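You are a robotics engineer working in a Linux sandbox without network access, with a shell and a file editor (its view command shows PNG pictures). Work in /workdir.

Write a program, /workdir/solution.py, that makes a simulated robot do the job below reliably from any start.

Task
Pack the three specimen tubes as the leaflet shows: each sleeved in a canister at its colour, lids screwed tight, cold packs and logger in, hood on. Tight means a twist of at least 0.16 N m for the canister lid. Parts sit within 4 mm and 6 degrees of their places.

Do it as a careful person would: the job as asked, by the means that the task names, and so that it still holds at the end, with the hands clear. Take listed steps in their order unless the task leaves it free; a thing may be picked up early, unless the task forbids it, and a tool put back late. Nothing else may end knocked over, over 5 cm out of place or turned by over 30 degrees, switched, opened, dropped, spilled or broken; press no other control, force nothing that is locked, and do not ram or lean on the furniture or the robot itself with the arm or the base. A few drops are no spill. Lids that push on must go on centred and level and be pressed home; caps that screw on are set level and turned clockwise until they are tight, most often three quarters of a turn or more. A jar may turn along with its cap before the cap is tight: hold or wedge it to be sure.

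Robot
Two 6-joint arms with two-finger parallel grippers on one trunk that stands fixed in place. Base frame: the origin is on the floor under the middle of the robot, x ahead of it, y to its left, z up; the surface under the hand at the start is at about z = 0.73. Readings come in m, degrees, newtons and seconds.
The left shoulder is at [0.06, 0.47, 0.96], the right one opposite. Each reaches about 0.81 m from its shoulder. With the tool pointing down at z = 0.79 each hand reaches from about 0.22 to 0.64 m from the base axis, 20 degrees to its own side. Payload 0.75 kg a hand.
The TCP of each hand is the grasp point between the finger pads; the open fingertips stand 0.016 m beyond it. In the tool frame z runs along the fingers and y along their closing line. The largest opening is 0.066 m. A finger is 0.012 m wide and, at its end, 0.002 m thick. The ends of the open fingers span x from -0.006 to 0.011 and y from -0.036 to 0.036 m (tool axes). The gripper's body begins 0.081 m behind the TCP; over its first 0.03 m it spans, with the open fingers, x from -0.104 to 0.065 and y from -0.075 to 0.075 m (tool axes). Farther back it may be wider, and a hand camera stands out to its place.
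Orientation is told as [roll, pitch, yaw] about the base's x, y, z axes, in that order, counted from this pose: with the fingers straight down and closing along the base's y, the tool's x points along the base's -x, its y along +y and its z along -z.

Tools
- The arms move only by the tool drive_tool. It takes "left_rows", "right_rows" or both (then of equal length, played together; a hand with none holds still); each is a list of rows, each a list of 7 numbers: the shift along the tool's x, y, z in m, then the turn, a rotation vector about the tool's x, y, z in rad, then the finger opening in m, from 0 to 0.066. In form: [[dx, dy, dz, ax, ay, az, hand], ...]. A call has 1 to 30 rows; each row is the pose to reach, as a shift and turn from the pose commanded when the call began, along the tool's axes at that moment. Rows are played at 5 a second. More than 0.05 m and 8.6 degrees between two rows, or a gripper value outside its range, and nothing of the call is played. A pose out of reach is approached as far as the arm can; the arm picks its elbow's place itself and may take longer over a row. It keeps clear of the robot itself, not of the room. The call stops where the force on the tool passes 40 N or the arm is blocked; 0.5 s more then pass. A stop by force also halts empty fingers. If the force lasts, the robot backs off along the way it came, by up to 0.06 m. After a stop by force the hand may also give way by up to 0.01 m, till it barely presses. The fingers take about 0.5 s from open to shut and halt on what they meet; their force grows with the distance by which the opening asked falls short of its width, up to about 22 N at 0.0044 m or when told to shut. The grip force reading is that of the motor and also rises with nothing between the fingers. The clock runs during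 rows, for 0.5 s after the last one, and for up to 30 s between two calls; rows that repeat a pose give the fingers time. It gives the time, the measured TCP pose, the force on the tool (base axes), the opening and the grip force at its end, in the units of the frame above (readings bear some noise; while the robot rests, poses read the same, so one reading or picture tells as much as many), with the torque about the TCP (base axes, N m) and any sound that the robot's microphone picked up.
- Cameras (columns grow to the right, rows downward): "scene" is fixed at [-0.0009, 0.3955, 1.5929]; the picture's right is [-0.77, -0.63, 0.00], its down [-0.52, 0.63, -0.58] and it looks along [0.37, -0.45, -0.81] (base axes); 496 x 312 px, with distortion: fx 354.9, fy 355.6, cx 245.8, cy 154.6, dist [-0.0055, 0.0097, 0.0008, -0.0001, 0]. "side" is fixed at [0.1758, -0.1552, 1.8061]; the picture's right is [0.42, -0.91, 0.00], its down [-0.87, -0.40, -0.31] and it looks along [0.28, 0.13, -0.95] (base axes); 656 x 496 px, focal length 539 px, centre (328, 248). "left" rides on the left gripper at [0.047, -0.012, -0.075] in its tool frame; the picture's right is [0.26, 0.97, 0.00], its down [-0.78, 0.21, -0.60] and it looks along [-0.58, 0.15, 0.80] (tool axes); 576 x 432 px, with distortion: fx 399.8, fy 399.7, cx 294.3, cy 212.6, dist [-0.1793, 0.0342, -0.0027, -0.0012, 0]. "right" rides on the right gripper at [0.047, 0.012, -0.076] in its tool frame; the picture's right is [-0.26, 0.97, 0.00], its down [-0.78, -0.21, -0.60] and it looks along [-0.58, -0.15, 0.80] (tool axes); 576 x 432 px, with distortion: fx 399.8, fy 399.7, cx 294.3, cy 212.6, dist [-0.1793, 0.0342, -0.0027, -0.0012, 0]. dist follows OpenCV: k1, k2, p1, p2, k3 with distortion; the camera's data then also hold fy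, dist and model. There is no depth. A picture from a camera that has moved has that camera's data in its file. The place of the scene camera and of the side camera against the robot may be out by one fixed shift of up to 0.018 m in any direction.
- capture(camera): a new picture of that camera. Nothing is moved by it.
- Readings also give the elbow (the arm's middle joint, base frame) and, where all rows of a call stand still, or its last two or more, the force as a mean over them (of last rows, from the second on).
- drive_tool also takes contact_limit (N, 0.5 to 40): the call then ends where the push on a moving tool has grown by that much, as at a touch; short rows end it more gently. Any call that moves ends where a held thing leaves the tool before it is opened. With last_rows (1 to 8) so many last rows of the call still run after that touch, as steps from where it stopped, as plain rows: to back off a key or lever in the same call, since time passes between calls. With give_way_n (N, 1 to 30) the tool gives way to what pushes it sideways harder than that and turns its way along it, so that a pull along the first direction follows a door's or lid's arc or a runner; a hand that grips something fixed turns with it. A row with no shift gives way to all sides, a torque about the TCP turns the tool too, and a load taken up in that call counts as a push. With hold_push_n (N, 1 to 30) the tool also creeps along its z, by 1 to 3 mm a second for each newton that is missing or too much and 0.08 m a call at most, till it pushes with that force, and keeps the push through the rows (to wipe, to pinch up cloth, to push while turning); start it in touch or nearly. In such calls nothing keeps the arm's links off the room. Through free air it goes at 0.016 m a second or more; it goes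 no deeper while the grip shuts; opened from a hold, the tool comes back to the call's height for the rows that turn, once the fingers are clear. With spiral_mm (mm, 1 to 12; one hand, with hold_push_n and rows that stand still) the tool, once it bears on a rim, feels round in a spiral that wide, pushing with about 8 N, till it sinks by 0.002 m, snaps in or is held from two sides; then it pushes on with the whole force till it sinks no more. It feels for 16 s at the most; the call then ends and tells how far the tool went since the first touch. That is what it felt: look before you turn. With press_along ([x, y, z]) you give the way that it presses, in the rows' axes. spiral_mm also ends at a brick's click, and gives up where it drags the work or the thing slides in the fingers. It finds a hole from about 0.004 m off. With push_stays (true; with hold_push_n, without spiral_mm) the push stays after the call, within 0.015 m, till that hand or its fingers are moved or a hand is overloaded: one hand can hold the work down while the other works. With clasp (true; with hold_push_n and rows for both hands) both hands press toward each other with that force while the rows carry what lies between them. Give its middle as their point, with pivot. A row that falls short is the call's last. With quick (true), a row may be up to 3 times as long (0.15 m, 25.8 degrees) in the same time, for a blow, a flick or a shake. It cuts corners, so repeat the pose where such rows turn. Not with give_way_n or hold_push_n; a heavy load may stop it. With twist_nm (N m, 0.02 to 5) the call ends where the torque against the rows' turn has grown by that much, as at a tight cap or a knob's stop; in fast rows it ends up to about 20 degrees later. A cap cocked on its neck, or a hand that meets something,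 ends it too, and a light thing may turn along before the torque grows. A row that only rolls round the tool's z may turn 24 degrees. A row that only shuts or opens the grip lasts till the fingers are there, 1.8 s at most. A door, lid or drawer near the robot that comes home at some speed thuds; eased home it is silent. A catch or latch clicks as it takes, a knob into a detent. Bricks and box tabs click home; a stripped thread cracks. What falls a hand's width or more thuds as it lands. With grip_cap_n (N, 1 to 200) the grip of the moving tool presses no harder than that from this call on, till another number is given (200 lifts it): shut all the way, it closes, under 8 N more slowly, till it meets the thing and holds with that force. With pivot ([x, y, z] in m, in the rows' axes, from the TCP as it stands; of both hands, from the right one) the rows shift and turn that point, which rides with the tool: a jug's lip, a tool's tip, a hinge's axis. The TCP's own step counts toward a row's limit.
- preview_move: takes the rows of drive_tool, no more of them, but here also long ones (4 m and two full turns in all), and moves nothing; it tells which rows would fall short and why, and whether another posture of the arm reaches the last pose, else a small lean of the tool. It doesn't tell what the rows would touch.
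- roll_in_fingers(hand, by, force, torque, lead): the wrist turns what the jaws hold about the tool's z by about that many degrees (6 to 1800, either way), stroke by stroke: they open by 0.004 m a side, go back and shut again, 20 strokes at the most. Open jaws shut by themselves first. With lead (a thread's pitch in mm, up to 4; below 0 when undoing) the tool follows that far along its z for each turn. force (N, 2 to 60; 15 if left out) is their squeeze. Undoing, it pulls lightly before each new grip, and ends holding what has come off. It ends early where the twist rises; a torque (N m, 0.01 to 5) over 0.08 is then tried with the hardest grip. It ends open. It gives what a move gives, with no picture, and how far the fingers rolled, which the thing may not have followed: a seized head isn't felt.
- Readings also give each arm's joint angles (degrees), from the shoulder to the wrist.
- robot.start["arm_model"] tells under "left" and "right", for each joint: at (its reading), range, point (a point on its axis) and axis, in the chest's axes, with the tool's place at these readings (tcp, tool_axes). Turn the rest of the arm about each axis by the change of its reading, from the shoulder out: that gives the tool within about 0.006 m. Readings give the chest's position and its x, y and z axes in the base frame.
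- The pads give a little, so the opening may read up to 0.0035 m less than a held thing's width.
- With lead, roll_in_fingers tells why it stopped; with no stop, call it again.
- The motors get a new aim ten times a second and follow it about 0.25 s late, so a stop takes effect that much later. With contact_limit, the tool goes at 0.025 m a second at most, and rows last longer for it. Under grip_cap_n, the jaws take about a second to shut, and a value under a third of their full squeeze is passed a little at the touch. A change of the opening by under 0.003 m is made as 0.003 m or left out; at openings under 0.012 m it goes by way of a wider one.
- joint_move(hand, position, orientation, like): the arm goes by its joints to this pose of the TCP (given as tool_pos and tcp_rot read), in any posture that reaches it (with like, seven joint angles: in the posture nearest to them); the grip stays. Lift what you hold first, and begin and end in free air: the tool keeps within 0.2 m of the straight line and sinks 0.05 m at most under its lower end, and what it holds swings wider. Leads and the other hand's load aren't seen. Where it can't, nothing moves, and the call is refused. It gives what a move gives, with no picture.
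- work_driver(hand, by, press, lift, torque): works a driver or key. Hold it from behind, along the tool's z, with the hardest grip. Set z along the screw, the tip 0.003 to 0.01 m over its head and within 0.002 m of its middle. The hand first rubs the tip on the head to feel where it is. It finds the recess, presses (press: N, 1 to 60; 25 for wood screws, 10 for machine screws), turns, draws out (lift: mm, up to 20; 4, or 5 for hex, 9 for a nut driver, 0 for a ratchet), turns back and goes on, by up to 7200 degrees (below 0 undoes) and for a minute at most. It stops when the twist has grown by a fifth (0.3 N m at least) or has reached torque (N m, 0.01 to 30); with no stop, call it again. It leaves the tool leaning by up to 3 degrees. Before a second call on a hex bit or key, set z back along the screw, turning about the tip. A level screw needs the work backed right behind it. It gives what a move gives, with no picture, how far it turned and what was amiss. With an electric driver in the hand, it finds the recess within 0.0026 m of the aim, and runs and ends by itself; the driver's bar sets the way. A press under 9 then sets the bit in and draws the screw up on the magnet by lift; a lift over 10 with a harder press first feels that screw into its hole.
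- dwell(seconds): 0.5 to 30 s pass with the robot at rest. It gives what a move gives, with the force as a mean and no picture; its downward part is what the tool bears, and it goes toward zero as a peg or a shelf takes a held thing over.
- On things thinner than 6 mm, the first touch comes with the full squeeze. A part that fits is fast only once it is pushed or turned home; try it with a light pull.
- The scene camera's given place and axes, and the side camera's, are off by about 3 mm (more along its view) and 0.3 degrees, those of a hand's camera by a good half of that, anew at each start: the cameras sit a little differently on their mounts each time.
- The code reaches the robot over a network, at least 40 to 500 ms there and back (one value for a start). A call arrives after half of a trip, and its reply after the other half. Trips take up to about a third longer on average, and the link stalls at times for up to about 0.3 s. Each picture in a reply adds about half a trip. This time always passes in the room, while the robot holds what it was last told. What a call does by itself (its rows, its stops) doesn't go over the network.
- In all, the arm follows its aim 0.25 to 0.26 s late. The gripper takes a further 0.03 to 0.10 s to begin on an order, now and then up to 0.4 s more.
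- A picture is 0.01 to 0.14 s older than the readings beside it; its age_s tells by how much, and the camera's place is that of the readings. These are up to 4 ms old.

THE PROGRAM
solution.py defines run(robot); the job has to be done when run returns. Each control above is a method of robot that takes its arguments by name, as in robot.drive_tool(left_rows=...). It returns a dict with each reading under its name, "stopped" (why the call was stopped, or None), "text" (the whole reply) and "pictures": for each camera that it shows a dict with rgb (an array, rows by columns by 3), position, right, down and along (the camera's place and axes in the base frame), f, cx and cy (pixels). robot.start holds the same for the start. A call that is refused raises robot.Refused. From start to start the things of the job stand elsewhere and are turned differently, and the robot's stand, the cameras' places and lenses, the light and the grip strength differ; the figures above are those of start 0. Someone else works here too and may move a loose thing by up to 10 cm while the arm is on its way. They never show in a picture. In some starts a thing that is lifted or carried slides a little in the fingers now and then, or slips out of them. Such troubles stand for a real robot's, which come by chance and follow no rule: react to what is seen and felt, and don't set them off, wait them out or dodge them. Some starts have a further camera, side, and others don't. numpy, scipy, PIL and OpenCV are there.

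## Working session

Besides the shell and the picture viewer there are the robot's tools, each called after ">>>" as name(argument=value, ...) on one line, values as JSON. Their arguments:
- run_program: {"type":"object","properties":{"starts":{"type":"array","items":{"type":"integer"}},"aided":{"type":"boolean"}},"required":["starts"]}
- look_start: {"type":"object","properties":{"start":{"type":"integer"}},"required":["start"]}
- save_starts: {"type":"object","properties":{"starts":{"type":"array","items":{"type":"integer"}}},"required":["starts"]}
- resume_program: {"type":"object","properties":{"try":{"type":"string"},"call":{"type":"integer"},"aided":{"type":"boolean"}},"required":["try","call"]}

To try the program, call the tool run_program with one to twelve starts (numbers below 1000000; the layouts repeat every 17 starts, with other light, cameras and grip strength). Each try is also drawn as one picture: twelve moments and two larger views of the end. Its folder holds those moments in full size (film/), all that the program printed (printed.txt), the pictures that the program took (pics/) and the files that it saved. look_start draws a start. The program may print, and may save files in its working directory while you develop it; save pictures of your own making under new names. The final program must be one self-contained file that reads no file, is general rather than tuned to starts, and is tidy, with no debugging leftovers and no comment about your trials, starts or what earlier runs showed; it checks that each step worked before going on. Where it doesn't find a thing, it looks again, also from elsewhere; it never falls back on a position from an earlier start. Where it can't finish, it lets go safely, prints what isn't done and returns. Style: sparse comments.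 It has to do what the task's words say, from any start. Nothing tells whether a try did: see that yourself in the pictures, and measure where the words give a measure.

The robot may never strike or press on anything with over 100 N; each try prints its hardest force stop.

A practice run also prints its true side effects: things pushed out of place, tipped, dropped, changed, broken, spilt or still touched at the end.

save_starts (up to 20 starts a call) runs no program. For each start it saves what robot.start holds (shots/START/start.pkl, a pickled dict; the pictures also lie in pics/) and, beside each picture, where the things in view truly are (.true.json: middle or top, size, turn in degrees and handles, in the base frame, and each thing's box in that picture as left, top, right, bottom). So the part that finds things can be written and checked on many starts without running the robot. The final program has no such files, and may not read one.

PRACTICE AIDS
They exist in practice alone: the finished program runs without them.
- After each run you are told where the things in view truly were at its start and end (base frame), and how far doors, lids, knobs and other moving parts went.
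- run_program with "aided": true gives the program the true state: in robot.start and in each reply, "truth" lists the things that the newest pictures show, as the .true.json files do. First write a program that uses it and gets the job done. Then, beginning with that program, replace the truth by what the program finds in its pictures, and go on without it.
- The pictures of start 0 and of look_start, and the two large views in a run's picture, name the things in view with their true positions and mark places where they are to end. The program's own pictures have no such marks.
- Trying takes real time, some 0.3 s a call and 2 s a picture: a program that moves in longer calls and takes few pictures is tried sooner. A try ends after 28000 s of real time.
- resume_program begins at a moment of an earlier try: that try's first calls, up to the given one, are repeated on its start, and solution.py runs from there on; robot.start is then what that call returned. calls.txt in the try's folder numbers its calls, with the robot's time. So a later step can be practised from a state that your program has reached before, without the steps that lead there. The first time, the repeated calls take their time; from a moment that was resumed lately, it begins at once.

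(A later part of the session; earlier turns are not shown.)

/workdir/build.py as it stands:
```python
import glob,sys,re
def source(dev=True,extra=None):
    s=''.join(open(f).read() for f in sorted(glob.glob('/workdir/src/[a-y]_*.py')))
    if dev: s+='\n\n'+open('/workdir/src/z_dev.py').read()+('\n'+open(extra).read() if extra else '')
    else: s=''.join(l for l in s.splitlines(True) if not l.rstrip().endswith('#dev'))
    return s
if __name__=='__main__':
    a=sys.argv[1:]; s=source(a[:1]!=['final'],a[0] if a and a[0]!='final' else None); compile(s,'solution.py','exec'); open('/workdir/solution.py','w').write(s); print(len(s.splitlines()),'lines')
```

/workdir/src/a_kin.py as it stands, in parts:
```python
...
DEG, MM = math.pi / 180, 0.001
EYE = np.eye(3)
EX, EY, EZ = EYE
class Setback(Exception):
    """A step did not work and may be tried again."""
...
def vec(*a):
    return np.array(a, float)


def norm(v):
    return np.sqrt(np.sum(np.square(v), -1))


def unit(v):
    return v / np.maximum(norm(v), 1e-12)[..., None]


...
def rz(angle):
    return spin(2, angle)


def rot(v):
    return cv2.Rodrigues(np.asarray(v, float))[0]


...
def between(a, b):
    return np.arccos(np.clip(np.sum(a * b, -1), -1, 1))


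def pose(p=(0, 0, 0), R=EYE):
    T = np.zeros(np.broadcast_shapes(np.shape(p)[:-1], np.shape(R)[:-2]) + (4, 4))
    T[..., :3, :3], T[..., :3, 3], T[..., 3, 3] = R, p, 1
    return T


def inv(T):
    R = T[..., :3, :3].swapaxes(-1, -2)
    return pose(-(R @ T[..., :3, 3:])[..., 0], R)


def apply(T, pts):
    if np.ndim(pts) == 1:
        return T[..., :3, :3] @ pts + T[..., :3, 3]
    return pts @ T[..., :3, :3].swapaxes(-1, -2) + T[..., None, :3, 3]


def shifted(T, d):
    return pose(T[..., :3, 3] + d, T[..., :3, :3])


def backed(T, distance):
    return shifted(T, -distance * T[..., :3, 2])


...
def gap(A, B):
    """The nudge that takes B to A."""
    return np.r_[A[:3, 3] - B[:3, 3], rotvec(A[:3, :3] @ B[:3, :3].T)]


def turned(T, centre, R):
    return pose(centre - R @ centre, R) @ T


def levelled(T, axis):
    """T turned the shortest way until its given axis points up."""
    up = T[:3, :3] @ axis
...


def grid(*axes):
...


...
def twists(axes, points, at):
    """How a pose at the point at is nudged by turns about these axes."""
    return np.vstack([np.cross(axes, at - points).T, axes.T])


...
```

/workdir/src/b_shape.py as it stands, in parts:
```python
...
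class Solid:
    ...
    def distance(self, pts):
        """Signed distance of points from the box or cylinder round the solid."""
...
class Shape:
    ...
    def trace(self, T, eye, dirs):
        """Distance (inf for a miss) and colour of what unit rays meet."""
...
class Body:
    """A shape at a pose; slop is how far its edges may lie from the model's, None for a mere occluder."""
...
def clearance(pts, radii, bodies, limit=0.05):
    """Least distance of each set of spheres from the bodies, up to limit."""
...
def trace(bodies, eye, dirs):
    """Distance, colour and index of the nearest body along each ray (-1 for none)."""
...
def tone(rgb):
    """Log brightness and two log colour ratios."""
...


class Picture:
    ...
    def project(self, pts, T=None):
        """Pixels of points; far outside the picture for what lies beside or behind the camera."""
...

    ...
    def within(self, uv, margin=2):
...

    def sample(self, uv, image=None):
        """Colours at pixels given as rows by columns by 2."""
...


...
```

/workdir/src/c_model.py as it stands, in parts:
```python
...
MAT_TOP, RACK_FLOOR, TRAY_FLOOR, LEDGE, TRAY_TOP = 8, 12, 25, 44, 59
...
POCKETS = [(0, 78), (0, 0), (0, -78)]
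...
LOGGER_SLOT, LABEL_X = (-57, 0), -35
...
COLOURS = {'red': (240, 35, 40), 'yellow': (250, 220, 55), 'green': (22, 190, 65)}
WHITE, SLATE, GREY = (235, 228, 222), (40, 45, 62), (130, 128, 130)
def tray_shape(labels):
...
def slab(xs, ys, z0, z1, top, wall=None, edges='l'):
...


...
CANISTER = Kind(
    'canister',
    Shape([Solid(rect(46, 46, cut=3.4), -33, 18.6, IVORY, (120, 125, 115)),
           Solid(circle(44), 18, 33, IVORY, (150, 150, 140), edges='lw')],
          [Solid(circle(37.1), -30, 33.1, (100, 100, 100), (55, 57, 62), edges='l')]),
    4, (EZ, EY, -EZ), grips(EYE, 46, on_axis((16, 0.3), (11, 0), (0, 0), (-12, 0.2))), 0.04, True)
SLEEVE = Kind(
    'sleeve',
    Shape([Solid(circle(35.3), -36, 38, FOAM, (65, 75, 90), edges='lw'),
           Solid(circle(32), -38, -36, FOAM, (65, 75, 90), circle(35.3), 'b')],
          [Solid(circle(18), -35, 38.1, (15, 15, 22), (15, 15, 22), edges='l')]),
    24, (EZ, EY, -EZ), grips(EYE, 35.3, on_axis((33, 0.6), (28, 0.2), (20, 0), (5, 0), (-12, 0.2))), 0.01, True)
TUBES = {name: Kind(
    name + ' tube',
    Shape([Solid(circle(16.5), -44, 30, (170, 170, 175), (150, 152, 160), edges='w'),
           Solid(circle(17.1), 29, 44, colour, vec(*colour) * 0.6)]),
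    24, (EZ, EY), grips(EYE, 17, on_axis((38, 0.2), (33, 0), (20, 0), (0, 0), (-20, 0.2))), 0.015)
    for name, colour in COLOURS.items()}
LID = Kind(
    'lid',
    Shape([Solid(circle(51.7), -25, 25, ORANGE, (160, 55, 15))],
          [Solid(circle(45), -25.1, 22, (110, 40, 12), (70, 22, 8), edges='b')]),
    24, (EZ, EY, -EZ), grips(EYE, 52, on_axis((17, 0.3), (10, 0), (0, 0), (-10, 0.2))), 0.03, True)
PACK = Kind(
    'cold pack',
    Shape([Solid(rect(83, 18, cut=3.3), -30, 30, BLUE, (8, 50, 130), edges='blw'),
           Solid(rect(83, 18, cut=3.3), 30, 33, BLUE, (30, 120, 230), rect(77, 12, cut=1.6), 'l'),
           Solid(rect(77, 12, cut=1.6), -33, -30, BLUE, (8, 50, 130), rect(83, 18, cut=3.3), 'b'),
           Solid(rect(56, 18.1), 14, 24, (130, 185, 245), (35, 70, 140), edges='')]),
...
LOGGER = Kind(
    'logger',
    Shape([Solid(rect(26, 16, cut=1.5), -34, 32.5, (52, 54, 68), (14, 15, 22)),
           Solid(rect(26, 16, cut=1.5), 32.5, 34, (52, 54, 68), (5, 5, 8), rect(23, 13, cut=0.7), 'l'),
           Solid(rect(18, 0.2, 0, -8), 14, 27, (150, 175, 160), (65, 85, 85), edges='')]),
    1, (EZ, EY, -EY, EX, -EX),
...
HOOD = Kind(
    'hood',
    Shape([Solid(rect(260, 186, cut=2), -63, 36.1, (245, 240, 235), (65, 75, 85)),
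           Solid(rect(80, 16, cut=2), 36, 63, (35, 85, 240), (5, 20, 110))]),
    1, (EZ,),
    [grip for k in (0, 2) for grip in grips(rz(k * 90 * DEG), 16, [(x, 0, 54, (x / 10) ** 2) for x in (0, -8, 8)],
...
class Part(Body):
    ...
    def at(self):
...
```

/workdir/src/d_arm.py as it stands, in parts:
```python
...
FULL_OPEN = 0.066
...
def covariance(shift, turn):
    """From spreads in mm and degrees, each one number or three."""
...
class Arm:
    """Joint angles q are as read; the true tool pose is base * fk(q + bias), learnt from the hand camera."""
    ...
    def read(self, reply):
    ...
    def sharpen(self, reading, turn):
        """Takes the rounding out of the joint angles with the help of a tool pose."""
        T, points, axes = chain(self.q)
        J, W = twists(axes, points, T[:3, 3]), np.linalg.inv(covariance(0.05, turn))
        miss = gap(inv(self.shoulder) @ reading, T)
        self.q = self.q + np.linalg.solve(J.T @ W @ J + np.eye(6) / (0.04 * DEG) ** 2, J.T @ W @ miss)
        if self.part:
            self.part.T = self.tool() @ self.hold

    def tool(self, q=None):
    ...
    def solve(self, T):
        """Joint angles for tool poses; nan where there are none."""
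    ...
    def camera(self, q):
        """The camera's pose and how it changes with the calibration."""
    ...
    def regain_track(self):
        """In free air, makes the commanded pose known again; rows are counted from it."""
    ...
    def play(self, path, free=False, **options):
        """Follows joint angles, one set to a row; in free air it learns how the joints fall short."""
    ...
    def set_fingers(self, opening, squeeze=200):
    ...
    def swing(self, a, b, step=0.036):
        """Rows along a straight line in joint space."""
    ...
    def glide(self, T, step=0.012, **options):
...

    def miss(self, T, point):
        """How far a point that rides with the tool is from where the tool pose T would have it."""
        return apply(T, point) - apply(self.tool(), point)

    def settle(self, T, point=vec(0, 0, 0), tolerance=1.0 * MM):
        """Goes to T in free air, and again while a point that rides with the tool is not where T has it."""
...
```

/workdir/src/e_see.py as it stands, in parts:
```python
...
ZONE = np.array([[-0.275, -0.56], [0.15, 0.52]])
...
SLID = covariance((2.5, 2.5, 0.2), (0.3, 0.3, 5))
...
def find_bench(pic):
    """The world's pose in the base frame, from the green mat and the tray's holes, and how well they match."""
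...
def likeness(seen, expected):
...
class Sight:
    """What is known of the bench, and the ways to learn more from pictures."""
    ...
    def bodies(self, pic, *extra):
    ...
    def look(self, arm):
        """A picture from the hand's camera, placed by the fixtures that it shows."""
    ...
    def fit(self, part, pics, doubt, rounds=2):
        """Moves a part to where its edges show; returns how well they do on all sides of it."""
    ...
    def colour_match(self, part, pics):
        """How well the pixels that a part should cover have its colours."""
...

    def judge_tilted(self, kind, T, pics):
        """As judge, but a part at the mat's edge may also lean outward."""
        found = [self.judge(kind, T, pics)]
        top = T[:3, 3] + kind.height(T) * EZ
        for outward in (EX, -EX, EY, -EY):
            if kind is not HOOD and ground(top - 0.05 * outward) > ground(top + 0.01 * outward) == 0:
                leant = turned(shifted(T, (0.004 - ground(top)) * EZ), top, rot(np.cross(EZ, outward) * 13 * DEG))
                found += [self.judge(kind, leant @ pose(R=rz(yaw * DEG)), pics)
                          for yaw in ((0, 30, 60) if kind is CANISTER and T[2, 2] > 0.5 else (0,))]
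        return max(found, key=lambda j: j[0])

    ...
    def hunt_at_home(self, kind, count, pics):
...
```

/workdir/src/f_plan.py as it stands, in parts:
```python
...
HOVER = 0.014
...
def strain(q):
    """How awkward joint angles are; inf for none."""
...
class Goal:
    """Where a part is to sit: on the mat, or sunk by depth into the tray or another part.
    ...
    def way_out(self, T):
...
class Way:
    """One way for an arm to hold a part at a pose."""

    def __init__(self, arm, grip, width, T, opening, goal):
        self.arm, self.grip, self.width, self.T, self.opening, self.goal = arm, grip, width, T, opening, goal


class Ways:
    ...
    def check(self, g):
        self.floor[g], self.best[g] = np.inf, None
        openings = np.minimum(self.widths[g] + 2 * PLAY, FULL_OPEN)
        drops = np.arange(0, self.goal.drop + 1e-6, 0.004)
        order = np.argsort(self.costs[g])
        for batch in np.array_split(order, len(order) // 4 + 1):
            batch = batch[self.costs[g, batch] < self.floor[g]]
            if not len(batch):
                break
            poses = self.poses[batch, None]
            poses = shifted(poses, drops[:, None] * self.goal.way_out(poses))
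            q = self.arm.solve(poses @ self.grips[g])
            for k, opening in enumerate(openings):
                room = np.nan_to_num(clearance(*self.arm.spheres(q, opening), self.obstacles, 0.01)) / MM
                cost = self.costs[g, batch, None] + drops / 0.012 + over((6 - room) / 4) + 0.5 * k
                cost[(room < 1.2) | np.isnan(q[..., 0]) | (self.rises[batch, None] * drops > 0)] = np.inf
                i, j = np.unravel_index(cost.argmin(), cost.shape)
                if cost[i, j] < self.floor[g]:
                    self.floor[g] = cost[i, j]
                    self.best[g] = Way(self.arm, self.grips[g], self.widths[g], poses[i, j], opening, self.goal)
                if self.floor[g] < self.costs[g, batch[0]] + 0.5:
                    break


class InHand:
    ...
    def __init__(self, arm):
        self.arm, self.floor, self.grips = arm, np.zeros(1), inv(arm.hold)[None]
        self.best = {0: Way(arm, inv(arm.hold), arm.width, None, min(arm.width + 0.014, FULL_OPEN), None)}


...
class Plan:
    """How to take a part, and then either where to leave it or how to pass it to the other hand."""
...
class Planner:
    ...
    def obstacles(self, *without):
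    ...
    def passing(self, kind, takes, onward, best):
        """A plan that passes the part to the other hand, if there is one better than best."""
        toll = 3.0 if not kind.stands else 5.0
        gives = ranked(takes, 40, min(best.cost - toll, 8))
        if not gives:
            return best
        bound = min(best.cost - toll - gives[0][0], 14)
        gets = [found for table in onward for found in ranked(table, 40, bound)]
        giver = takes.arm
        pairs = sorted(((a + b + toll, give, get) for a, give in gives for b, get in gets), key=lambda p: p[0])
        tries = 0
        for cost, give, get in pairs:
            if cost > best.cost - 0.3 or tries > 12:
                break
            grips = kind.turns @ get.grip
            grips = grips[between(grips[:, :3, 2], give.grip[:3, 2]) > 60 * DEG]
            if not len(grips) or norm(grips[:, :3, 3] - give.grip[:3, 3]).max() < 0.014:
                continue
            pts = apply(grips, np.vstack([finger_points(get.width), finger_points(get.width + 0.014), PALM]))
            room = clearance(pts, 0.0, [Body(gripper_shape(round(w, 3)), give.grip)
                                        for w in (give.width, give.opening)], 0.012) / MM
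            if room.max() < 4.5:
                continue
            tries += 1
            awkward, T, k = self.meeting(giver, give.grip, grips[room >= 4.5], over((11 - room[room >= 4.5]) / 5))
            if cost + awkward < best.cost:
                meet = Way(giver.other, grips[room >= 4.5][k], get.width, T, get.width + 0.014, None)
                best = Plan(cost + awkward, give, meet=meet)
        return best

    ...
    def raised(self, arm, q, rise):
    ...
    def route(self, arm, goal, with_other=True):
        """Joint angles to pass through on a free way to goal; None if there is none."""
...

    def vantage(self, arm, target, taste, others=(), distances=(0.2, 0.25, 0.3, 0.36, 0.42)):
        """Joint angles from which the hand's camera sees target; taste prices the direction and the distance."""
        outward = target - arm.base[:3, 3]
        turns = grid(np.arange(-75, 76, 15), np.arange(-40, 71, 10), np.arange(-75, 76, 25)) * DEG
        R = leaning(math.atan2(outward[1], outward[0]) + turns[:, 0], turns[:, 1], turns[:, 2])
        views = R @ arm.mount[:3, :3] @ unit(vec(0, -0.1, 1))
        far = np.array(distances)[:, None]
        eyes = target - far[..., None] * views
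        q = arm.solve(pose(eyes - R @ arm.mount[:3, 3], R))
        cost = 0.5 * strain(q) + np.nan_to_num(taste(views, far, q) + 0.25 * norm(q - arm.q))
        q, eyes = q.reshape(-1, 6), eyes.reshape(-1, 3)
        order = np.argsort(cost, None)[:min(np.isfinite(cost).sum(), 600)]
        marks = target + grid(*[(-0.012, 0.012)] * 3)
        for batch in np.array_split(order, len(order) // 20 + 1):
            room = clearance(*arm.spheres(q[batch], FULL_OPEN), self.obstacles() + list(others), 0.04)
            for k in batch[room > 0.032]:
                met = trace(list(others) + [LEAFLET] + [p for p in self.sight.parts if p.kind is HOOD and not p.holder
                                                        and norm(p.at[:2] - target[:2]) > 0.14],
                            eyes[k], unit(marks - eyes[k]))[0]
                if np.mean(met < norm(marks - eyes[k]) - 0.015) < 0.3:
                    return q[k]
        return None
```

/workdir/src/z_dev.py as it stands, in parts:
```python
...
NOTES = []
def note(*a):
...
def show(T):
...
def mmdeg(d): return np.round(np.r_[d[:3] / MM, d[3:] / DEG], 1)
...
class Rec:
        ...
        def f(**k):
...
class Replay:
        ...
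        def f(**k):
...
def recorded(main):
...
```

```bash
cd /workdir && python - <<'E'
s=open('src/f_plan.py').read()
s=s.replace("""    def __init__(self, arm, grip, width, T, opening, goal):
        self.arm, self.grip, self.width, self.T, self.opening, self.goal = arm, grip, width, T, opening, goal
""","""    def __init__(self, arm, grip, width, T, opening, goal=None, rise=0.0):
        self.arm, self.grip, self.width, self.T, self.opening = arm, grip, width, T, opening
        self.goal, self.rise = goal, rise
""")
s=s.replace("""Way(self.arm, self.grips[g], self.widths[g], poses[i, j], opening, self.goal)""","""Way(self.arm, self.grips[g], self.widths[g], poses[i, j], opening, self.goal,
                                       self.rises[batch[i]] + drops[j])""")
s=s.replace("min(arm.width + 0.014, FULL_OPEN), None)}","min(arm.width + 0.014, FULL_OPEN))}").replace("T, get.width + 0.014, None)","T, get.width + 0.014)")
s=s.replace("""    def vantage(self, arm, target, taste, others=(), distances=(0.2, 0.25, 0.3, 0.36, 0.42)):
        \"\"\"Joint angles from which the hand's camera sees target; taste prices the direction and the distance.\"\"\"
""","""    def way_back(self, arm, T, opening, part, others=()):
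        \"\"\"A tool pose clear of a part, from which open fingers slide straight onto it to T.\"\"\"
        found = []
        for share, length in itertools.product((0, 0.35, 0.7, 1), (0.065, 0.05, 0.035)):
            back = unit(share * EZ - (1 - share) * T[:3, 2]) * length
            q = arm.solve(shifted(T, np.linspace(0.2, 1, 5)[:, None] * back))
            if not np.isnan(q).any():
                spheres = arm.spheres(q, opening)
                room = clearance(*spheres, self.obstacles(part) + list(others), 0.01).min()
                free = clearance(spheres[0][-1], spheres[1], [part], 0.015)
                found.append((share - 25 * length - 400 * room - 100 * free + 0.3 * strain(q[-1]), back))
        if not found:
            raise Setback(f'no room for the {arm.name} hand at the {part.kind.name}')
        return shifted(T, min(found, key=lambda f: f[0])[1])

    def stroke(self, lid):
        \"\"\"An arm and its tool poses for the longest handy clockwise turn of a lid.\"\"\"
        yaws = -np.arange(0, 360, 6) * DEG
        high = (np.abs(apply(LID.grips, vec(2, 0, 4) * MM)[:, 2] - 0.01) < 1e-6) & (LID.costs < 0.1)
        grips = LID.grips[high & (LID.grips[:, 2, 2] < -0.4)]
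        tools = pose(lid.at, rz(yaws)) @ grips[:, None]
        runs = []
        for arm in self.arms:
            q = arm.solve(tools)
            cost = np.maximum(strain(q), strain(arm.solve(shifted(tools, 0.03 * EZ))))
            fine = cost < 4
            fine[fine] = clearance(*arm.spheres(q[fine], 0.062), self.obstacles(lid), 0.01) > 3 * MM
            for g, start in zip(*np.nonzero(fine)):
                span = (start + np.arange(26)) % len(yaws)
                smooth = np.r_[True, np.abs(np.diff(q[g, span], axis=0)).max(1) < 20 * DEG]
                span = span[:np.argmin(np.r_[fine[g, span] & smooth, False])]
                price = 3 * between(grips[g, :3, 2], -EZ) + 0.5 * cost[g, span].mean() - len(span) / 4
                runs.append((price, arm, tools[g, span]))
        runs = [run for run in runs if len(run[2]) > 4]
        if not runs:
            raise Setback('no room to turn the lid')
        return min(runs, key=lambda run: run[0])[1:]

    def vantage(self, arm, target, taste, others=(), distances=(0.2, 0.25, 0.3, 0.36, 0.42)):
        \"\"\"Joint angles from which the hand's camera sees target; taste prices the direction and the distance.\"\"\"
""")
s=s.replace("""        q, eyes = q.reshape(-1, 6), eyes.reshape(-1, 3)
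        order = np.argsort(cost, None)[:min(np.isfinite(cost).sum(), 600)]
""","""        camera = arm.tool() @ arm.mount
        to = target - camera[:3, 3]
        aimed = between(unit(to), camera[:3, :3] @ unit(vec(0, -0.15, 1))) < 17 * DEG
        cost = np.r_[cost.ravel(), taste(unit(to), norm(to), arm.q) - 0.5 if aimed else np.inf]
        q, eyes = np.vstack([q.reshape(-1, 6), arm.q]), np.vstack([eyes.reshape(-1, 3), camera[:3, 3]])
        order = np.argsort(cost)[:min(np.isfinite(cost).sum(), 1500)]
""")
open('src/f_plan.py','w').write(s)

s=open('src/e_see.py').read()
s=s.replace("""    def judge_tilted(self""","""    def merit(self, part, pics, doubt):
        return self.fit(part, pics, doubt, 3) * self.colour_match(part, pics) ** 0.5 * min(1.0, part.seen / 40)

    def best_fit(self, part, pics, starts, doubt, enough=0.55):
        \"\"\"Fits a known part from each of some poses, until one does well, and leaves it at the best.\"\"\"
        found = []
        for k, T in enumerate(starts):
            part.T = T
            found.append((self.merit(part, pics, doubt) - 0.04 * (k > 0), part.T))
            if found[-1][0] > enough:
                break
        merit, part.T = max(found, key=lambda f: f[0])
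        return merit

    def gone(self, pic):
        \"\"\"The loose parts whose places a picture shows without them.\"\"\"
        found = []
        for part in self.parts:
            if not part.holder and not part.placed and pic.within(pic.project(part.at), 20):
                T = part.T
                merit = self.merit(part, [pic], SLID)
                if part.seen > 50 and merit < 0.2:
                    found.append(part)
                    note('gone', part.kind.name, show(T), round(merit, 2), part.seen)  #dev
                part.T = T
        return found

    def read_labels(self, pics):
        \"\"\"The colours of the labels beside the three pockets.\"\"\"
        def match(labels):
            spots = [grid(LABEL_X + vec(-3, 0, 3), y + vec(-10, 0, 10), [TRAY_TOP]) * MM for _, y in POCKETS]
            return sum(np.sum(pic.within(uv) * likeness(tone(pic.sample(uv)), tone(vec(*COLOURS[name]))))
                       for name, spot in zip(labels, spots) for pic in pics for uv in [pic.project(spot[None])])
        labels = max(itertools.permutations(COLOURS), key=match)
        self.tray.shape = tray_shape(labels)
        return labels

    def judge_tilted(self""")
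open('src/e_see.py','w').write(s)

s=open('src/d_arm.py').read()
s=s.replace("""    def miss(self, T, point):""","""    def take(self, part):
        \"\"\"Notes that the fingers hold a part as it now stands.\"\"\"
        self.part, self.hold, part.holder = part, inv(self.tool()) @ part.T, self

    def give_up(self):
        if self.part.holder is self:
            self.part.holder = None
        self.part = self.hold = None

    def miss(self, T, point):""")
s=s.replace("""        if self.part:
            self.part.T = self.tool() @ self.hold
""","""        if self.part and self.part.holder is self:
            self.part.T = self.tool() @ self.hold
""")
open('src/d_arm.py','w').write(s)
E
cat > src/g_job.py <<'E'


# ---------------------------------------------------------------- looking about and moving

SIDES = (np.array([[-0.22, 0.15], [0.12, 0.49]]), np.array([[-0.25, -0.53], [0.08, -0.05]]))
NEEDED = {LID: 3, CANISTER: 3, SLEEVE: 3, **{kind: 1 for kind in TUBES.values()}, HOOD: 1, PACK: 4, LOGGER: 1}


def from_direction(direction, distance):
    """A taste for views along a direction and from a distance."""
    return lambda views, far, q: 6 * between(views, unit(direction)) ** 2 + ((far - distance) / 0.1) ** 2


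def check(stopped):
    if stopped:
        raise Setback(stopped)


class Scout:
    """Moves the arms through free air and finds the parts."""

    def __init__(self, robot):
        self.robot = robot
        world, score = find_bench(Picture(robot.start['pictures']['scene']))
        self.arms = self.left, self.right = [Arm(robot, name, world) for name in ('left', 'right')]
        self.left.other, self.right.other = self.right, self.left
        self.sight = Sight()
        self.planner = Planner(self.sight, self.arms)
        self.missing = []

    def move(self, arm, goal):
        if np.isnan(goal).any():
            raise Setback(f'out of the {arm.name} arm\'s reach')
        if np.array_equal(goal, arm.q):
            return
        arm.regain_track()
        stops = self.planner.route(arm, goal)
        if stops is None and norm(arm.other.q - arm.other.home) > 0.1 and goal is not arm.home:
            self.park(arm.other)
            stops = self.planner.route(arm, goal)
        if stops is None:
            raise Setback(f'no free way for the {arm.name} arm')
        note('move', arm.name, len(stops), goal / DEG)  #dev
        check(arm.play(np.vstack([arm.swing(a, b) for a, b in zip([arm.q] + stops, stops)]), free=True))

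    def park(self, arm):
        if norm(arm.q - arm.home) > 0.1:
            self.move(arm, arm.home)

    def view(self, arm, target, taste):
        q = self.planner.vantage(arm, target, taste)
        if q is None:
            raise Setback(f'no view for the {arm.name} hand')
        if not arm.part:
            arm.opening = FULL_OPEN
        self.move(arm, q)
        return self.sight.look(arm)

    def calibrate(self, arm):
        """Looks at the tray with the wrist in several postures."""
        pics = []
        for q4, q5, q6 in ((0, 80, 50), (35, 70, 10), (-25, 60, 100), (0, 100, -10), (20, 90, 80), (-30, 80, 30)):
            wrist = vec(q4 * -arm.side, q5, q6 * -arm.side) * DEG

            def taste(views, far, q):
                return (2 * between(views, -EZ) ** 2 + ((far - 0.28) / 0.1) ** 2
                        + 2 * norm((q[..., 3:] - wrist) * (1, 1.5, 0.8)) ** 2)

            pics.append(self.view(arm, vec(-0.02, 0.03 * arm.side, 0.05), taste))
            note('calibrate', arm.name, pics[-1].sure, round(pics[-1].support, 2), arm.q / DEG)  #dev
            if sum(pic.sure for pic in pics) == 4:
                return [pic for pic in pics if pic.sure]
        raise Setback(f'the {arm.name} camera does not find the tray')

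    def scan(self, box, slant=vec(0, 0, 0), arm=None):
        """Pictures from above that between them show all of an area."""
        cells = grid(*(np.linspace(a, b, int((b - a) / 0.03) + 2) for a, b in box.T), [0.04])
        around = cells[:, None] + grid((-0.025, 0.025), (-0.025, 0.025), [0])
        near = norm(cells[:, None] - cells) < 0.1
        need, pics = np.ones(len(cells)), []
        while len(pics) < 7 and (near @ need).max() > (2.5 if pics else 0):
            k = (near @ need * need).argmax()
            target = np.average(cells, 0, near[k] * need)
            hand = arm or (self.left if target[1] > 0 else self.right)
            pic = self.view(hand, target, from_direction(slant - EZ, 0.35))
            eye = pic.T[:3, 3]
            hidden = trace(pic.screens, eye, unit(around.reshape(-1, 3) - eye))[2].reshape(-1, 4) >= 0
            need[(pic.within(pic.project(around)) & ~hidden).all(1)] = 0
            need[near[k]] *= 0.7
            pics.append(pic)
        return pics

    def lack(self, kind):
        return NEEDED[kind] - sum(part.kind is kind for part in self.sight.parts)

    def hunt(self, kinds, pics, box=ZONE):
        """Adds the parts that are lacking: first those in their racks, then standing ones, then lying ones."""
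        for stage, kind in itertools.product(range(3), kinds):
            ups = (None, kind.ups[:1], kind.ups[1:])[stage]
            if self.lack(kind) and ups != ():
                found = (self.sight.hunt(kind, self.lack(kind), pics, ups, box) if stage else
                         self.sight.hunt_at_home(kind, self.lack(kind), pics))
                for part in found:
                    part.pics = pics
                    note('found', kind.name, show(part.T), round(part.merit, 2))  #dev

    def survey(self):
        """Calibrates both arms and finds what there is; returns the colours of the pockets."""
        self.park(self.left)
        of_tray, pics = [], []
        for arm, side in ((self.right, SIDES[1]), (self.left, SIDES[0])):
            of_tray += self.calibrate(arm)
            pics += self.scan(side, arm=arm)
            self.park(arm)
        labels = self.sight.read_labels(of_tray)
        self.hunt(NEEDED, pics)
        self.search(ZONE)
        self.planner.unseen = []
        return labels

    def search(self, box):
        """Looks for lacking parts in an area, then all over the bench and from other directions."""
        for area, slant in ((box, vec(0, 0, 0)), (ZONE, vec(0.3, 0, 0)), (ZONE, vec(-0.1, 0.3, 0))):
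            for half in (np.clip(area, (-1, -0.02), (1, 1)), np.clip(area, (-1, -1), (1, 0.02))):
                lacking = [kind for kind in NEEDED if self.lack(kind)]
                if lacking and np.ptp(half[:, 1]) > 0.04:
                    note('search', [kind.name for kind in lacking], half.ravel())  #dev
                    self.hunt(lacking, self.scan(half, slant), half + [[-0.03], [0.03]])

    def lose(self, part):
        note('lose', part.kind.name, show(part.T))  #dev
        self.sight.parts.remove(part)
        self.missing.append(part)

    def find_again(self):
        while self.missing:
            box = np.clip(self.missing[0].at[:2] + [[-0.12], [0.12]], *ZONE)
            self.planner.unseen = [Body(slab(*(box.T / MM), 0, 100, SLATE))]
            try:
                self.search(box)
            finally:
                self.planner.unseen = []
            self.missing = []


# ---------------------------------------------------------------- handling the parts

SQUEEZE = {SLEEVE: 10}
SEATED = covariance((1, 1, 3), (1.5, 1.5, 1.5))


def held_doubt(tool, part):
    """How a part may sit in the fingers: it slides along the pads and pivots between them."""
    R = tool[:3, :3]
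    J = np.hstack([np.vstack([R, 0 * R]), twists(R.T, tool[:3, 3], part.at)])
    return J @ covariance((2.5, 1.2, 2.5), (1.2, 4, 1.5)) @ J.T


def seat(place, kind, floor, R=EYE):
    return pose(vec(*place, floor) * MM + kind.half * EZ, R)


class Packer(Scout):
    def grasp(self, arm, part, way):
        """Shuts the fingers and checks that the part is between them."""
        stopped = arm.set_fingers(0, SQUEEZE.get(part.kind, 200))
        note('grasp', part.kind.name, round(arm.width / MM, 1), stopped)  #dev
        if not -0.007 < arm.width - way.width < 0.003:
            arm.set_fingers(way.opening)
            return False
        tool = arm.tool()
        part.T = shifted(part.T, tool[:3, 1] * (tool[:3, 1] @ (tool[:3, 3] - part.at)))
        arm.take(part)
        return True

    def measure(self, arm, pics):
        """Finds from pictures how the part sits in the hand; returns how far its foot was from where it was thought."""
        part, tool = arm.part, arm.tool()
        before = part.T
        starts = [shifted(turned(before, tool[:3, 3], rot(tool[:3, 1] * pivot * DEG)), -slide * MM * EZ)
                  for pivot, slide in ((0, 0), (0, 7), (10, 0), (-10, 0), (0, 14), (20, 4), (-20, 4))]
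        merit = self.sight.best_fit(part, pics, starts, held_doubt(tool, part), 0.5)
        note('measure', part.kind.name, len(pics), round(merit, 2), part.seen, mmdeg(gap(part.T, before)), show(part.T))  #dev
        if merit < 0.2:
            part.T = before
        arm.take(part)
        return norm(apply(part.T - before, -part.kind.half * EZ))

    def pick(self, part, way):
        arm, planned = way.arm, part.T
        arm.opening = way.opening
        back = self.planner.way_back(arm, way.T @ way.grip, way.opening, part)
        self.move(arm, arm.solve(back))
        pic = self.sight.look(arm)
        merit = self.sight.merit(part, [pic], covariance((3, 3, 1), (1, 1, 4)))
        moved = gap(part.T, planned)
        note('pick', part.kind.name, arm.name, round(merit, 2), part.seen, mmdeg(moved), show(part.T))  #dev
        if merit < 0.25:
            part.T = planned
            self.lose(part)
            raise Setback(f'the {part.kind.name} is no longer where it was')
        for other in self.sight.gone(pic):
            self.lose(other)
        if self.missing:
            raise Setback('something has been moved')
        T = part.T @ inv(planned) @ way.T @ way.grip
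        check(arm.glide(T, 0.01, free=True))
        note('at grip', mmdeg(gap(arm.tool(), T)))  #dev
        if not self.grasp(arm, part, way):
            arm.glide(back)
            self.lose(part)
            raise Setback(f'missed the {part.kind.name}')
        check(arm.glide(shifted(T, (way.goal.depth + HOVER) * EZ), 0.01))
        self.measure(arm, [self.sight.look(arm)])

    def hand_over(self, part, way):
        giver, taker = way.arm.other, way.arm
        self.move(giver, giver.solve(way.T @ inv(giver.hold)))
        taker.opening = way.opening
        self.move(taker, taker.solve(backed(part.T @ way.grip, 0.06)))
        pics = [self.sight.look(taker), self.sight.look(giver)]
        self.measure(giver, pics)
        back = taker.tool()
        check(taker.glide(part.T @ way.grip, 0.008, free=True))
        if not self.grasp(taker, part, way):
            taker.glide(back)
            raise Setback(f'missed the {part.kind.name} in the other hand')
        giver.give_up()
        giver.set_fingers(giver.width + 0.014)
        check(giver.glide(backed(giver.tool(), 0.06)))
        self.measure(taker, [self.sight.look(taker), self.sight.look(giver)])

    def post_watcher(self, arm, target, postures):
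        """Brings the other hand's camera to where it sees target from the side; False if there is no such place."""
        closing = unit(arm.tool(postures[0])[:3, 1] * (1, 1, 0))

        def taste(views, far, q):
            level = unit(views * (1, 1, 0))
            return 8 * (between(views, -EZ) - 58 * DEG) ** 2 + 1.5 * (1 - (level @ closing) ** 2) + ((far - 0.2) / 0.1) ** 2

        q = self.planner.vantage(arm.other, target, taste, [b for q in postures for b in arm.bodies(q)])
        if q is not None:
            arm.other.opening = FULL_OPEN
            self.move(arm.other, q)
        return q is not None

    def put(self, part, way):
        arm, goal, kind = way.arm, way.goal, part.kind
        planned = goal.inside and goal.inside.T

        def tool_at(height):
            """The tool's pose with the part so high above its seat."""
            slip = apply(goal.inside.T - planned, goal.inside.kind.half * EZ) * (1, 1, 0) if goal.inside else 0
            return shifted(way.T, (height - way.rise) * goal.way_out(way.T) + slip) @ inv(arm.hold)

        def blocked(height):
            short = -arm.miss(tool_at(height), foot)[2]
            note('  down to', round(height / MM), 'miss', arm.miss(tool_at(height), foot) / MM, arm.force)  #dev
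            return short > 0.006

        hover = goal.depth + HOVER
        postures = arm.solve(np.array([tool_at(hover), tool_at(way.rise)]))
        mouth = apply(goal.T, (goal.snug + 0.015 - kind.half) * EZ)
        eyes = [arm] + [arm.other] * bool(goal.depth and self.post_watcher(arm, mouth, postures))
        note('put', kind.name, arm.name, len(eyes), show(way.T), 'rise', round(way.rise / MM), 'tilt', round(between(tool_at(0)[:3, 2], -EZ) / DEG))  #dev
        self.move(arm, postures[0])
        for attempt in range(4):
            for _ in range(3):
                pics = [self.sight.look(eye) for eye in eyes]
                if goal.inside:
                    self.sight.fit(goal.inside, pics, covariance((0.8, 0.8, 0.3), 0.4))
                    note('  inside', show(goal.inside.T))  #dev
                if self.measure(arm, pics) < 0.004:
                    break
                check(arm.glide(tool_at(hover), free=True))
            foot = apply(arm.hold, -kind.half * EZ)
            check(arm.settle(tool_at(goal.snug + 0.005), foot))
            stages = sorted({max(way.rise, goal.snug - 0.013), way.rise}, reverse=True)
            if not any(arm.glide(tool_at(height), 0.005) or blocked(height) for height in stages):
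                break
            check(arm.glide(tool_at(hover)))
            arm.regain_track()
        else:
            raise Setback(f'the {kind.name} does not go in')
        self.let_go(arm, way.opening)
        pics = [self.sight.look(eye) for eye in eyes]
        resting_at = shifted(pose(goal.T[:3, 3], goal.T[:3, :3] @ way_turn(goal, way)), 0)
        starts = [shifted(resting_at, height * EZ) for height in np.arange(0, way.rise + 0.012, 0.007)]
        merit = self.sight.best_fit(part, pics, starts, SEATED)
        note('left', kind.name, round(merit, 2), part.seen, mmdeg(gap(part.T, resting_at)))  #dev
        if merit < 0.25:
            self.lose(part)
            raise Setback(f'the {kind.name} is not where it was left')

    def let_go(self, arm, opening):
        part = arm.part
        arm.set_fingers(opening)
        arm.give_up()
        check(arm.glide(self.planner.way_back(arm, arm.tool(), opening, part)))

    def recover(self):
        """After a setback: notes what has left the fingers, and lifts the hands clear."""
        for arm in self.arms:
            if arm.part and arm.width < 0.008:
                part = arm.part
                arm.give_up()
                self.lose(part)
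            if arm.adrift:
                q = self.planner.raised(arm, arm.q, 0.05)
                if q is not None:
                    arm.glide(arm.tool(q))

    def bring(self, kind, goal, rank=lambda part: abs(part.at[1])):
        """Takes a loose part of a kind to a goal."""
        part, barred, setbacks = None, [], 0
        for _ in range(24):
            plan = Plan()
            try:
                self.find_again()
                loose = sorted((p for p in self.sight.parts if p.kind is kind and not p.placed), key=rank)
                for part in [part] if part in loose else loose:
                    plan = self.planner.plan(part, goal, barred)
                    if plan.take:
                        break
                else:
                    raise Setback(f'no {kind.name} can be brought')
                note('plan', kind.name, round(plan.cost, 1), 'held' * bool(part.holder), 'meet' if plan.meet else 'goal' if plan.leave.goal is goal else 'spot')  #dev
                if not part.holder:
                    self.pick(part, plan.take)
                elif plan.meet:
                    self.hand_over(part, plan.meet)
                else:
                    self.put(part, plan.leave)
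                    if plan.leave.goal is goal:
                        part.placed = True
                        return part
            except Setback as setback:
                note('SETBACK', setback)  #dev
                setbacks += 1
                barred += [plan.take] * bool(plan.take)
                self.recover()
                if setbacks > 5:
                    raise
        raise Setback(f'the {kind.name} could not be brought')


def way_turn(goal, way):
    turn = goal.T[:3, :3].T @ way.T[:3, :3]
    return levelled(pose(R=turn), EZ)[:3, :3]
E
cat > x2.py <<'E'
def main(robot):
    J = Packer(robot); print(J.survey(), len(J.sight.parts))
    cans = [J.bring(CANISTER, Goal(seat(p, CANISTER, TRAY_FLOOR), .034, .012)) for p in POCKETS[::-1]][::-1]
    c = cans[0]
    sl = J.bring(SLEEVE, Goal(seat(c.at[:2] / MM, SLEEVE, 28), .063, .02, c))
    tb = J.bring(TUBES['red'], Goal(seat(sl.at[:2] / MM, TUBES['red'], 31), .073, .02, sl))
    lid = J.bring(LID, Goal(seat(c.at[:2] / MM, LID, 78), .042, 0, c, snug=.013))
    for a in J.arms: J.park(a)
    print([n for n in NOTES if 'SETBACK' in n])
run = recorded(main)
E
python build.py x2.py
```

```text
2029 lines
```

>>> run_program(starts=[0,3,15], aided=true)

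```text
start 0: the program ran to its end; ended at 138 s after 53 calls; force stops 0; side effects: ship can is still touched; picture: runs/005_start0/film.png
truly, at the start (base frame, m): square canister middle [0.405, 0.3, 0.771], turned -90.0 degrees; absorbent sleeve middle [0.468, 0.313, 0.776], turned -30.0 degrees; red capped specimen tube middle [0.56, 0.22, 0.786], turned -90.0 degrees; square canister middle [0.405, 0.22, 0.771], turned -90.0 degrees; absorbent sleeve middle [0.506, 0.216, 0.776], turned 169.0 degrees; yellow capped specimen tube middle [0.56, 0.14, 0.786], turned -90.0 degrees; square canister middle [0.41, 0.106, 0.771], turned 117.0 degrees; absorbent sleeve middle [0.508, 0.145, 0.776], turned -124.0 degrees; green capped specimen tube middle [0.56, 0.3, 0.786], turned -90.0 degrees; slim cold pack middle [0.302, -0.413, 0.775], turned -90.0 degrees; slim cold pack middle [0.302, -0.297, 0.775], turned -90.0 degrees; slim cold pack middle [0.358, -0.413, 0.775], turned -90.0 degrees; slim cold pack middle [0.358, -0.297, 0.775], turned -90.0 degrees; temperature logger middle [0.3, -0.13, 0.776], turned -90.0 degrees; shipper hood middle [0.495, -0.365, 0.801], turned -90.0 degrees; canister lid middle [0.32, 0.3, 0.763], turned -90.0 degrees
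truly, at the end (base frame, m): square canister middle [0.405, 0.3, 0.771], turned -90.0 degrees; absorbent sleeve middle [0.468, 0.313, 0.776], turned -30.0 degrees; red capped specimen tube middle [0.56, 0.22, 0.786], turned -90.0 degrees; square canister middle [0.405, 0.22, 0.771], turned -90.0 degrees; absorbent sleeve middle [0.506, 0.216, 0.776], turned 169.0 degrees; yellow capped specimen tube middle [0.56, 0.14, 0.786], turned -90.0 degrees; square canister middle [0.41, 0.104, 0.787], turned 118.0 degrees; absorbent sleeve middle [0.508, 0.145, 0.776], turned -124.0 degrees; green capped specimen tube middle [0.56, 0.3, 0.786], turned -90.0 degrees; slim cold pack middle [0.302, -0.413, 0.775], turned -90.0 degrees; slim cold pack middle [0.302, -0.297, 0.775], turned -90.0 degrees; slim cold pack middle [0.358, -0.413, 0.775], turned -90.0 degrees; slim cold pack middle [0.358, -0.297, 0.775], turned -90.0 degrees; temperature logger middle [0.3, -0.13, 0.776], turned -90.0 degrees; shipper hood middle [0.495, -0.365, 0.801], turned -90.0 degrees; canister lid middle [0.32, 0.3, 0.763], turned -90.0 degrees
('red', 'yellow', 'green') 18
Traceback (most recent call last):
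  File "solution.py", line 2012, in run
    try: main(r)
         ~~~~^^^
  File "solution.py", line 2022, in main
    cans = [J.bring(CANISTER, Goal(seat(p, CANISTER, TRAY_FLOOR), .034, .012)) for p in POCKETS[::-1]][::-1]
            ~~~~~~~^^^^^^^^^^^^^^^^^^^^^^^^^^^^^^^^^^^^^^^^^^^^^^^^^^^^^^^^^^^
  File "solution.py", line 1937, in bring
    self.put(part, plan.leave)
    ~~~~~~~~^^^^^^^^^^^^^^^^^^
  File "solution.py", line 1868, in put
    eyes = [arm] + [arm.other] * bool(goal.depth and self.post_watcher(arm, mouth, postures))
                                                     ~~~~~~~~~~~~~~~~~^^^^^^^^^^^^^^^^^^^^^^
  File "solution.py", line 1848, in post_watcher
    self.move(arm.other, q)
    ~~~~~~~~~^^^^^^^^^^^^^^
  File "solution.py", line 1643, in move
    self.park(arm.other)
    ~~~~~~~~~^^^^^^^^^^^
  File "solution.py", line 1652, in park
    self.move(arm, arm.home)
    ~~~~~~~~~^^^^^^^^^^^^^^^
  File "solution.py", line 1646, in move
    raise Setback(f'no free way for the {arm.name} arm')
<run_path>.Setback: no free way for the right arm
calls 53 cpu 22

start 3: the program ran to its end; ended at 602 s after 251 calls; force stops 0; side effects: none; picture: runs/005_start3/film.png
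truly, at the start (base frame, m): square canister middle [0.461, 0.318, 0.769], turned 161.0 degrees; absorbent sleeve middle [0.562, 0.362, 0.747], turned 177.0 degrees; red capped specimen tube middle [0.61, 0.17, 0.786], turned -90.0 degrees; square canister middle [0.437, 0.205, 0.771], turned -72.0 degrees; absorbent sleeve middle [0.505, 0.216, 0.776], turned -25.0 degrees; yellow capped specimen tube middle [0.61, 0.09, 0.786], turned -90.0 degrees; square canister middle [0.457, 0.123, 0.771], turned 124.0 degrees; absorbent sleeve middle [0.535, 0.09, 0.776], turned -90.0 degrees; green capped specimen tube middle [0.61, 0.25, 0.786], turned -90.0 degrees; slim cold pack middle [0.409, -0.598, 0.739], turned -157.0 degrees; slim cold pack middle [0.352, -0.347, 0.775], turned -90.0 degrees; slim cold pack middle [0.408, -0.463, 0.775], turned -90.0 degrees; slim cold pack middle [0.408, -0.347, 0.775], turned -90.0 degrees; temperature logger middle [0.35, -0.18, 0.776], turned -90.0 degrees; shipper hood middle [0.545, -0.415, 0.801], turned -90.0 degrees; canister lid middle [0.329, 0.273, 0.763], turned 132.0 degrees
truly, at the end (base frame, m): square canister middle [0.506, -0.043, 0.787], turned 89.0 degrees; absorbent sleeve middle [0.562, 0.362, 0.747], turned 177.0 degrees; red capped specimen tube middle [0.505, -0.042, 0.808], turned -120.0 degrees; square canister middle [0.506, -0.12, 0.787], turned 90.0 degrees; absorbent sleeve middle [0.505, 0.216, 0.776], turned -25.0 degrees; yellow capped specimen tube middle [0.61, 0.09, 0.786], turned -90.0 degrees; square canister middle [0.506, -0.199, 0.787], turned 90.0 degrees; absorbent sleeve middle [0.506, -0.043, 0.796], turned -134.0 degrees; green capped specimen tube middle [0.61, 0.25,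 0.786], turned -90.0 degrees; slim cold pack middle [0.409, -0.598, 0.739], turned -157.0 degrees; slim cold pack middle [0.352, -0.347, 0.775], turned -90.0 degrees; slim cold pack middle [0.408, -0.463, 0.775], turned -90.0 degrees; slim cold pack middle [0.408, -0.347, 0.775], turned -90.0 degrees; temperature logger middle [0.35, -0.18, 0.776], turned -90.0 degrees; shipper hood middle [0.545, -0.415, 0.801], turned -90.0 degrees; canister lid middle [0.329, 0.273, 0.763], turned 132.0 degrees
('red', 'yellow', 'green') 18
['SETBACK the sleeve does not go in', 'SETBACK the sleeve does not go in']
calls 251 cpu 59

start 15: the program ran to its end; ended at 231 s after 100 calls; force stops 0; side effects: ship can is still touched; picture: runs/005_start15/film.png
truly, at the start (base frame, m): square canister middle [0.518, 0.403, 0.771], turned -99.0 degrees; absorbent sleeve middle [0.588, 0.335, 0.776], turned -61.0 degrees; red capped specimen tube middle [0.66, 0.27, 0.786], turned -90.0 degrees; square canister middle [0.505, 0.27, 0.771], turned -90.0 degrees; absorbent sleeve middle [0.585, 0.27, 0.776], turned -90.0 degrees; yellow capped specimen tube middle [0.66, 0.19, 0.786], turned -90.0 degrees; square canister middle [0.505, 0.19, 0.771], turned -90.0 degrees; absorbent sleeve middle [0.562, 0.176, 0.776], turned -164.0 degrees; green capped specimen tube middle [0.66, 0.35, 0.786], turned -90.0 degrees; slim cold pack middle [0.376, -0.495, 0.742], turned 145.0 degrees; slim cold pack middle [0.402, -0.247, 0.775], turned -90.0 degrees; slim cold pack middle [0.458, -0.363, 0.775], turned -90.0 degrees; slim cold pack middle [0.458, -0.247, 0.775], turned -90.0 degrees; temperature logger middle [0.4, -0.08, 0.776], turned -90.0 degrees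; shipper hood middle [0.595, -0.315, 0.801], turned -90.0 degrees; canister lid middle [0.369, 0.391, 0.763], turned -108.0 degrees
truly, at the end (base frame, m): square canister middle [0.518, 0.403, 0.771], turned -99.0 degrees; absorbent sleeve middle [0.588, 0.335, 0.776], turned -61.0 degrees; red capped specimen tube middle [0.66, 0.27, 0.786], turned -90.0 degrees; square canister middle [0.505, 0.27, 0.771], turned -90.0 degrees; absorbent sleeve middle [0.585, 0.27, 0.776], turned -90.0 degrees; yellow capped specimen tube middle [0.66, 0.19, 0.786], turned -90.0 degrees; square canister middle [0.505, 0.19, 0.791], turned -90.0 degrees; absorbent sleeve middle [0.562, 0.176, 0.776], turned -164.0 degrees; green capped specimen tube middle [0.66, 0.35, 0.786], turned -90.0 degrees; slim cold pack middle [0.376, -0.495, 0.742], turned 145.0 degrees; slim cold pack middle [0.402, -0.247, 0.775], turned -90.0 degrees; slim cold pack middle [0.458, -0.363, 0.775], turned -90.0 degrees; slim cold pack middle [0.458, -0.247, 0.775], turned -90.0 degrees; temperature logger middle [0.4, -0.08, 0.776], turned -90.0 degrees; shipper hood middle [0.595, -0.315, 0.801], turned -90.0 degrees; canister lid middle [0.369, 0.391, 0.763], turned -108.0 degrees
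('red', 'yellow', 'green') 18
Traceback (most recent call last):
  File "solution.py", line 2012, in run
    try: main(r)
         ~~~~^^^
  File "solution.py", line 2022, in main
    cans = [J.bring(CANISTER, Goal(seat(p, CANISTER, TRAY_FLOOR), .034, .012)) for p in POCKETS[::-1]][::-1]
            ~~~~~~~^^^^^^^^^^^^^^^^^^^^^^^^^^^^^^^^^^^^^^^^^^^^^^^^^^^^^^^^^^^
  File "solution.py", line 1937, in bring
    self.put(part, plan.leave)
    ~~~~~~~~^^^^^^^^^^^^^^^^^^
  File "solution.py", line 1870, in put
    self.move(arm, postures[0])
    ~~~~~~~~~^^^^^^^^^^^^^^^^^^
  File "solution.py", line 1646, in move
    raise Setback(f'no free way for the {arm.name} arm')
<run_path>.Setback: no free way for the left arm
calls 100 cpu 46
```

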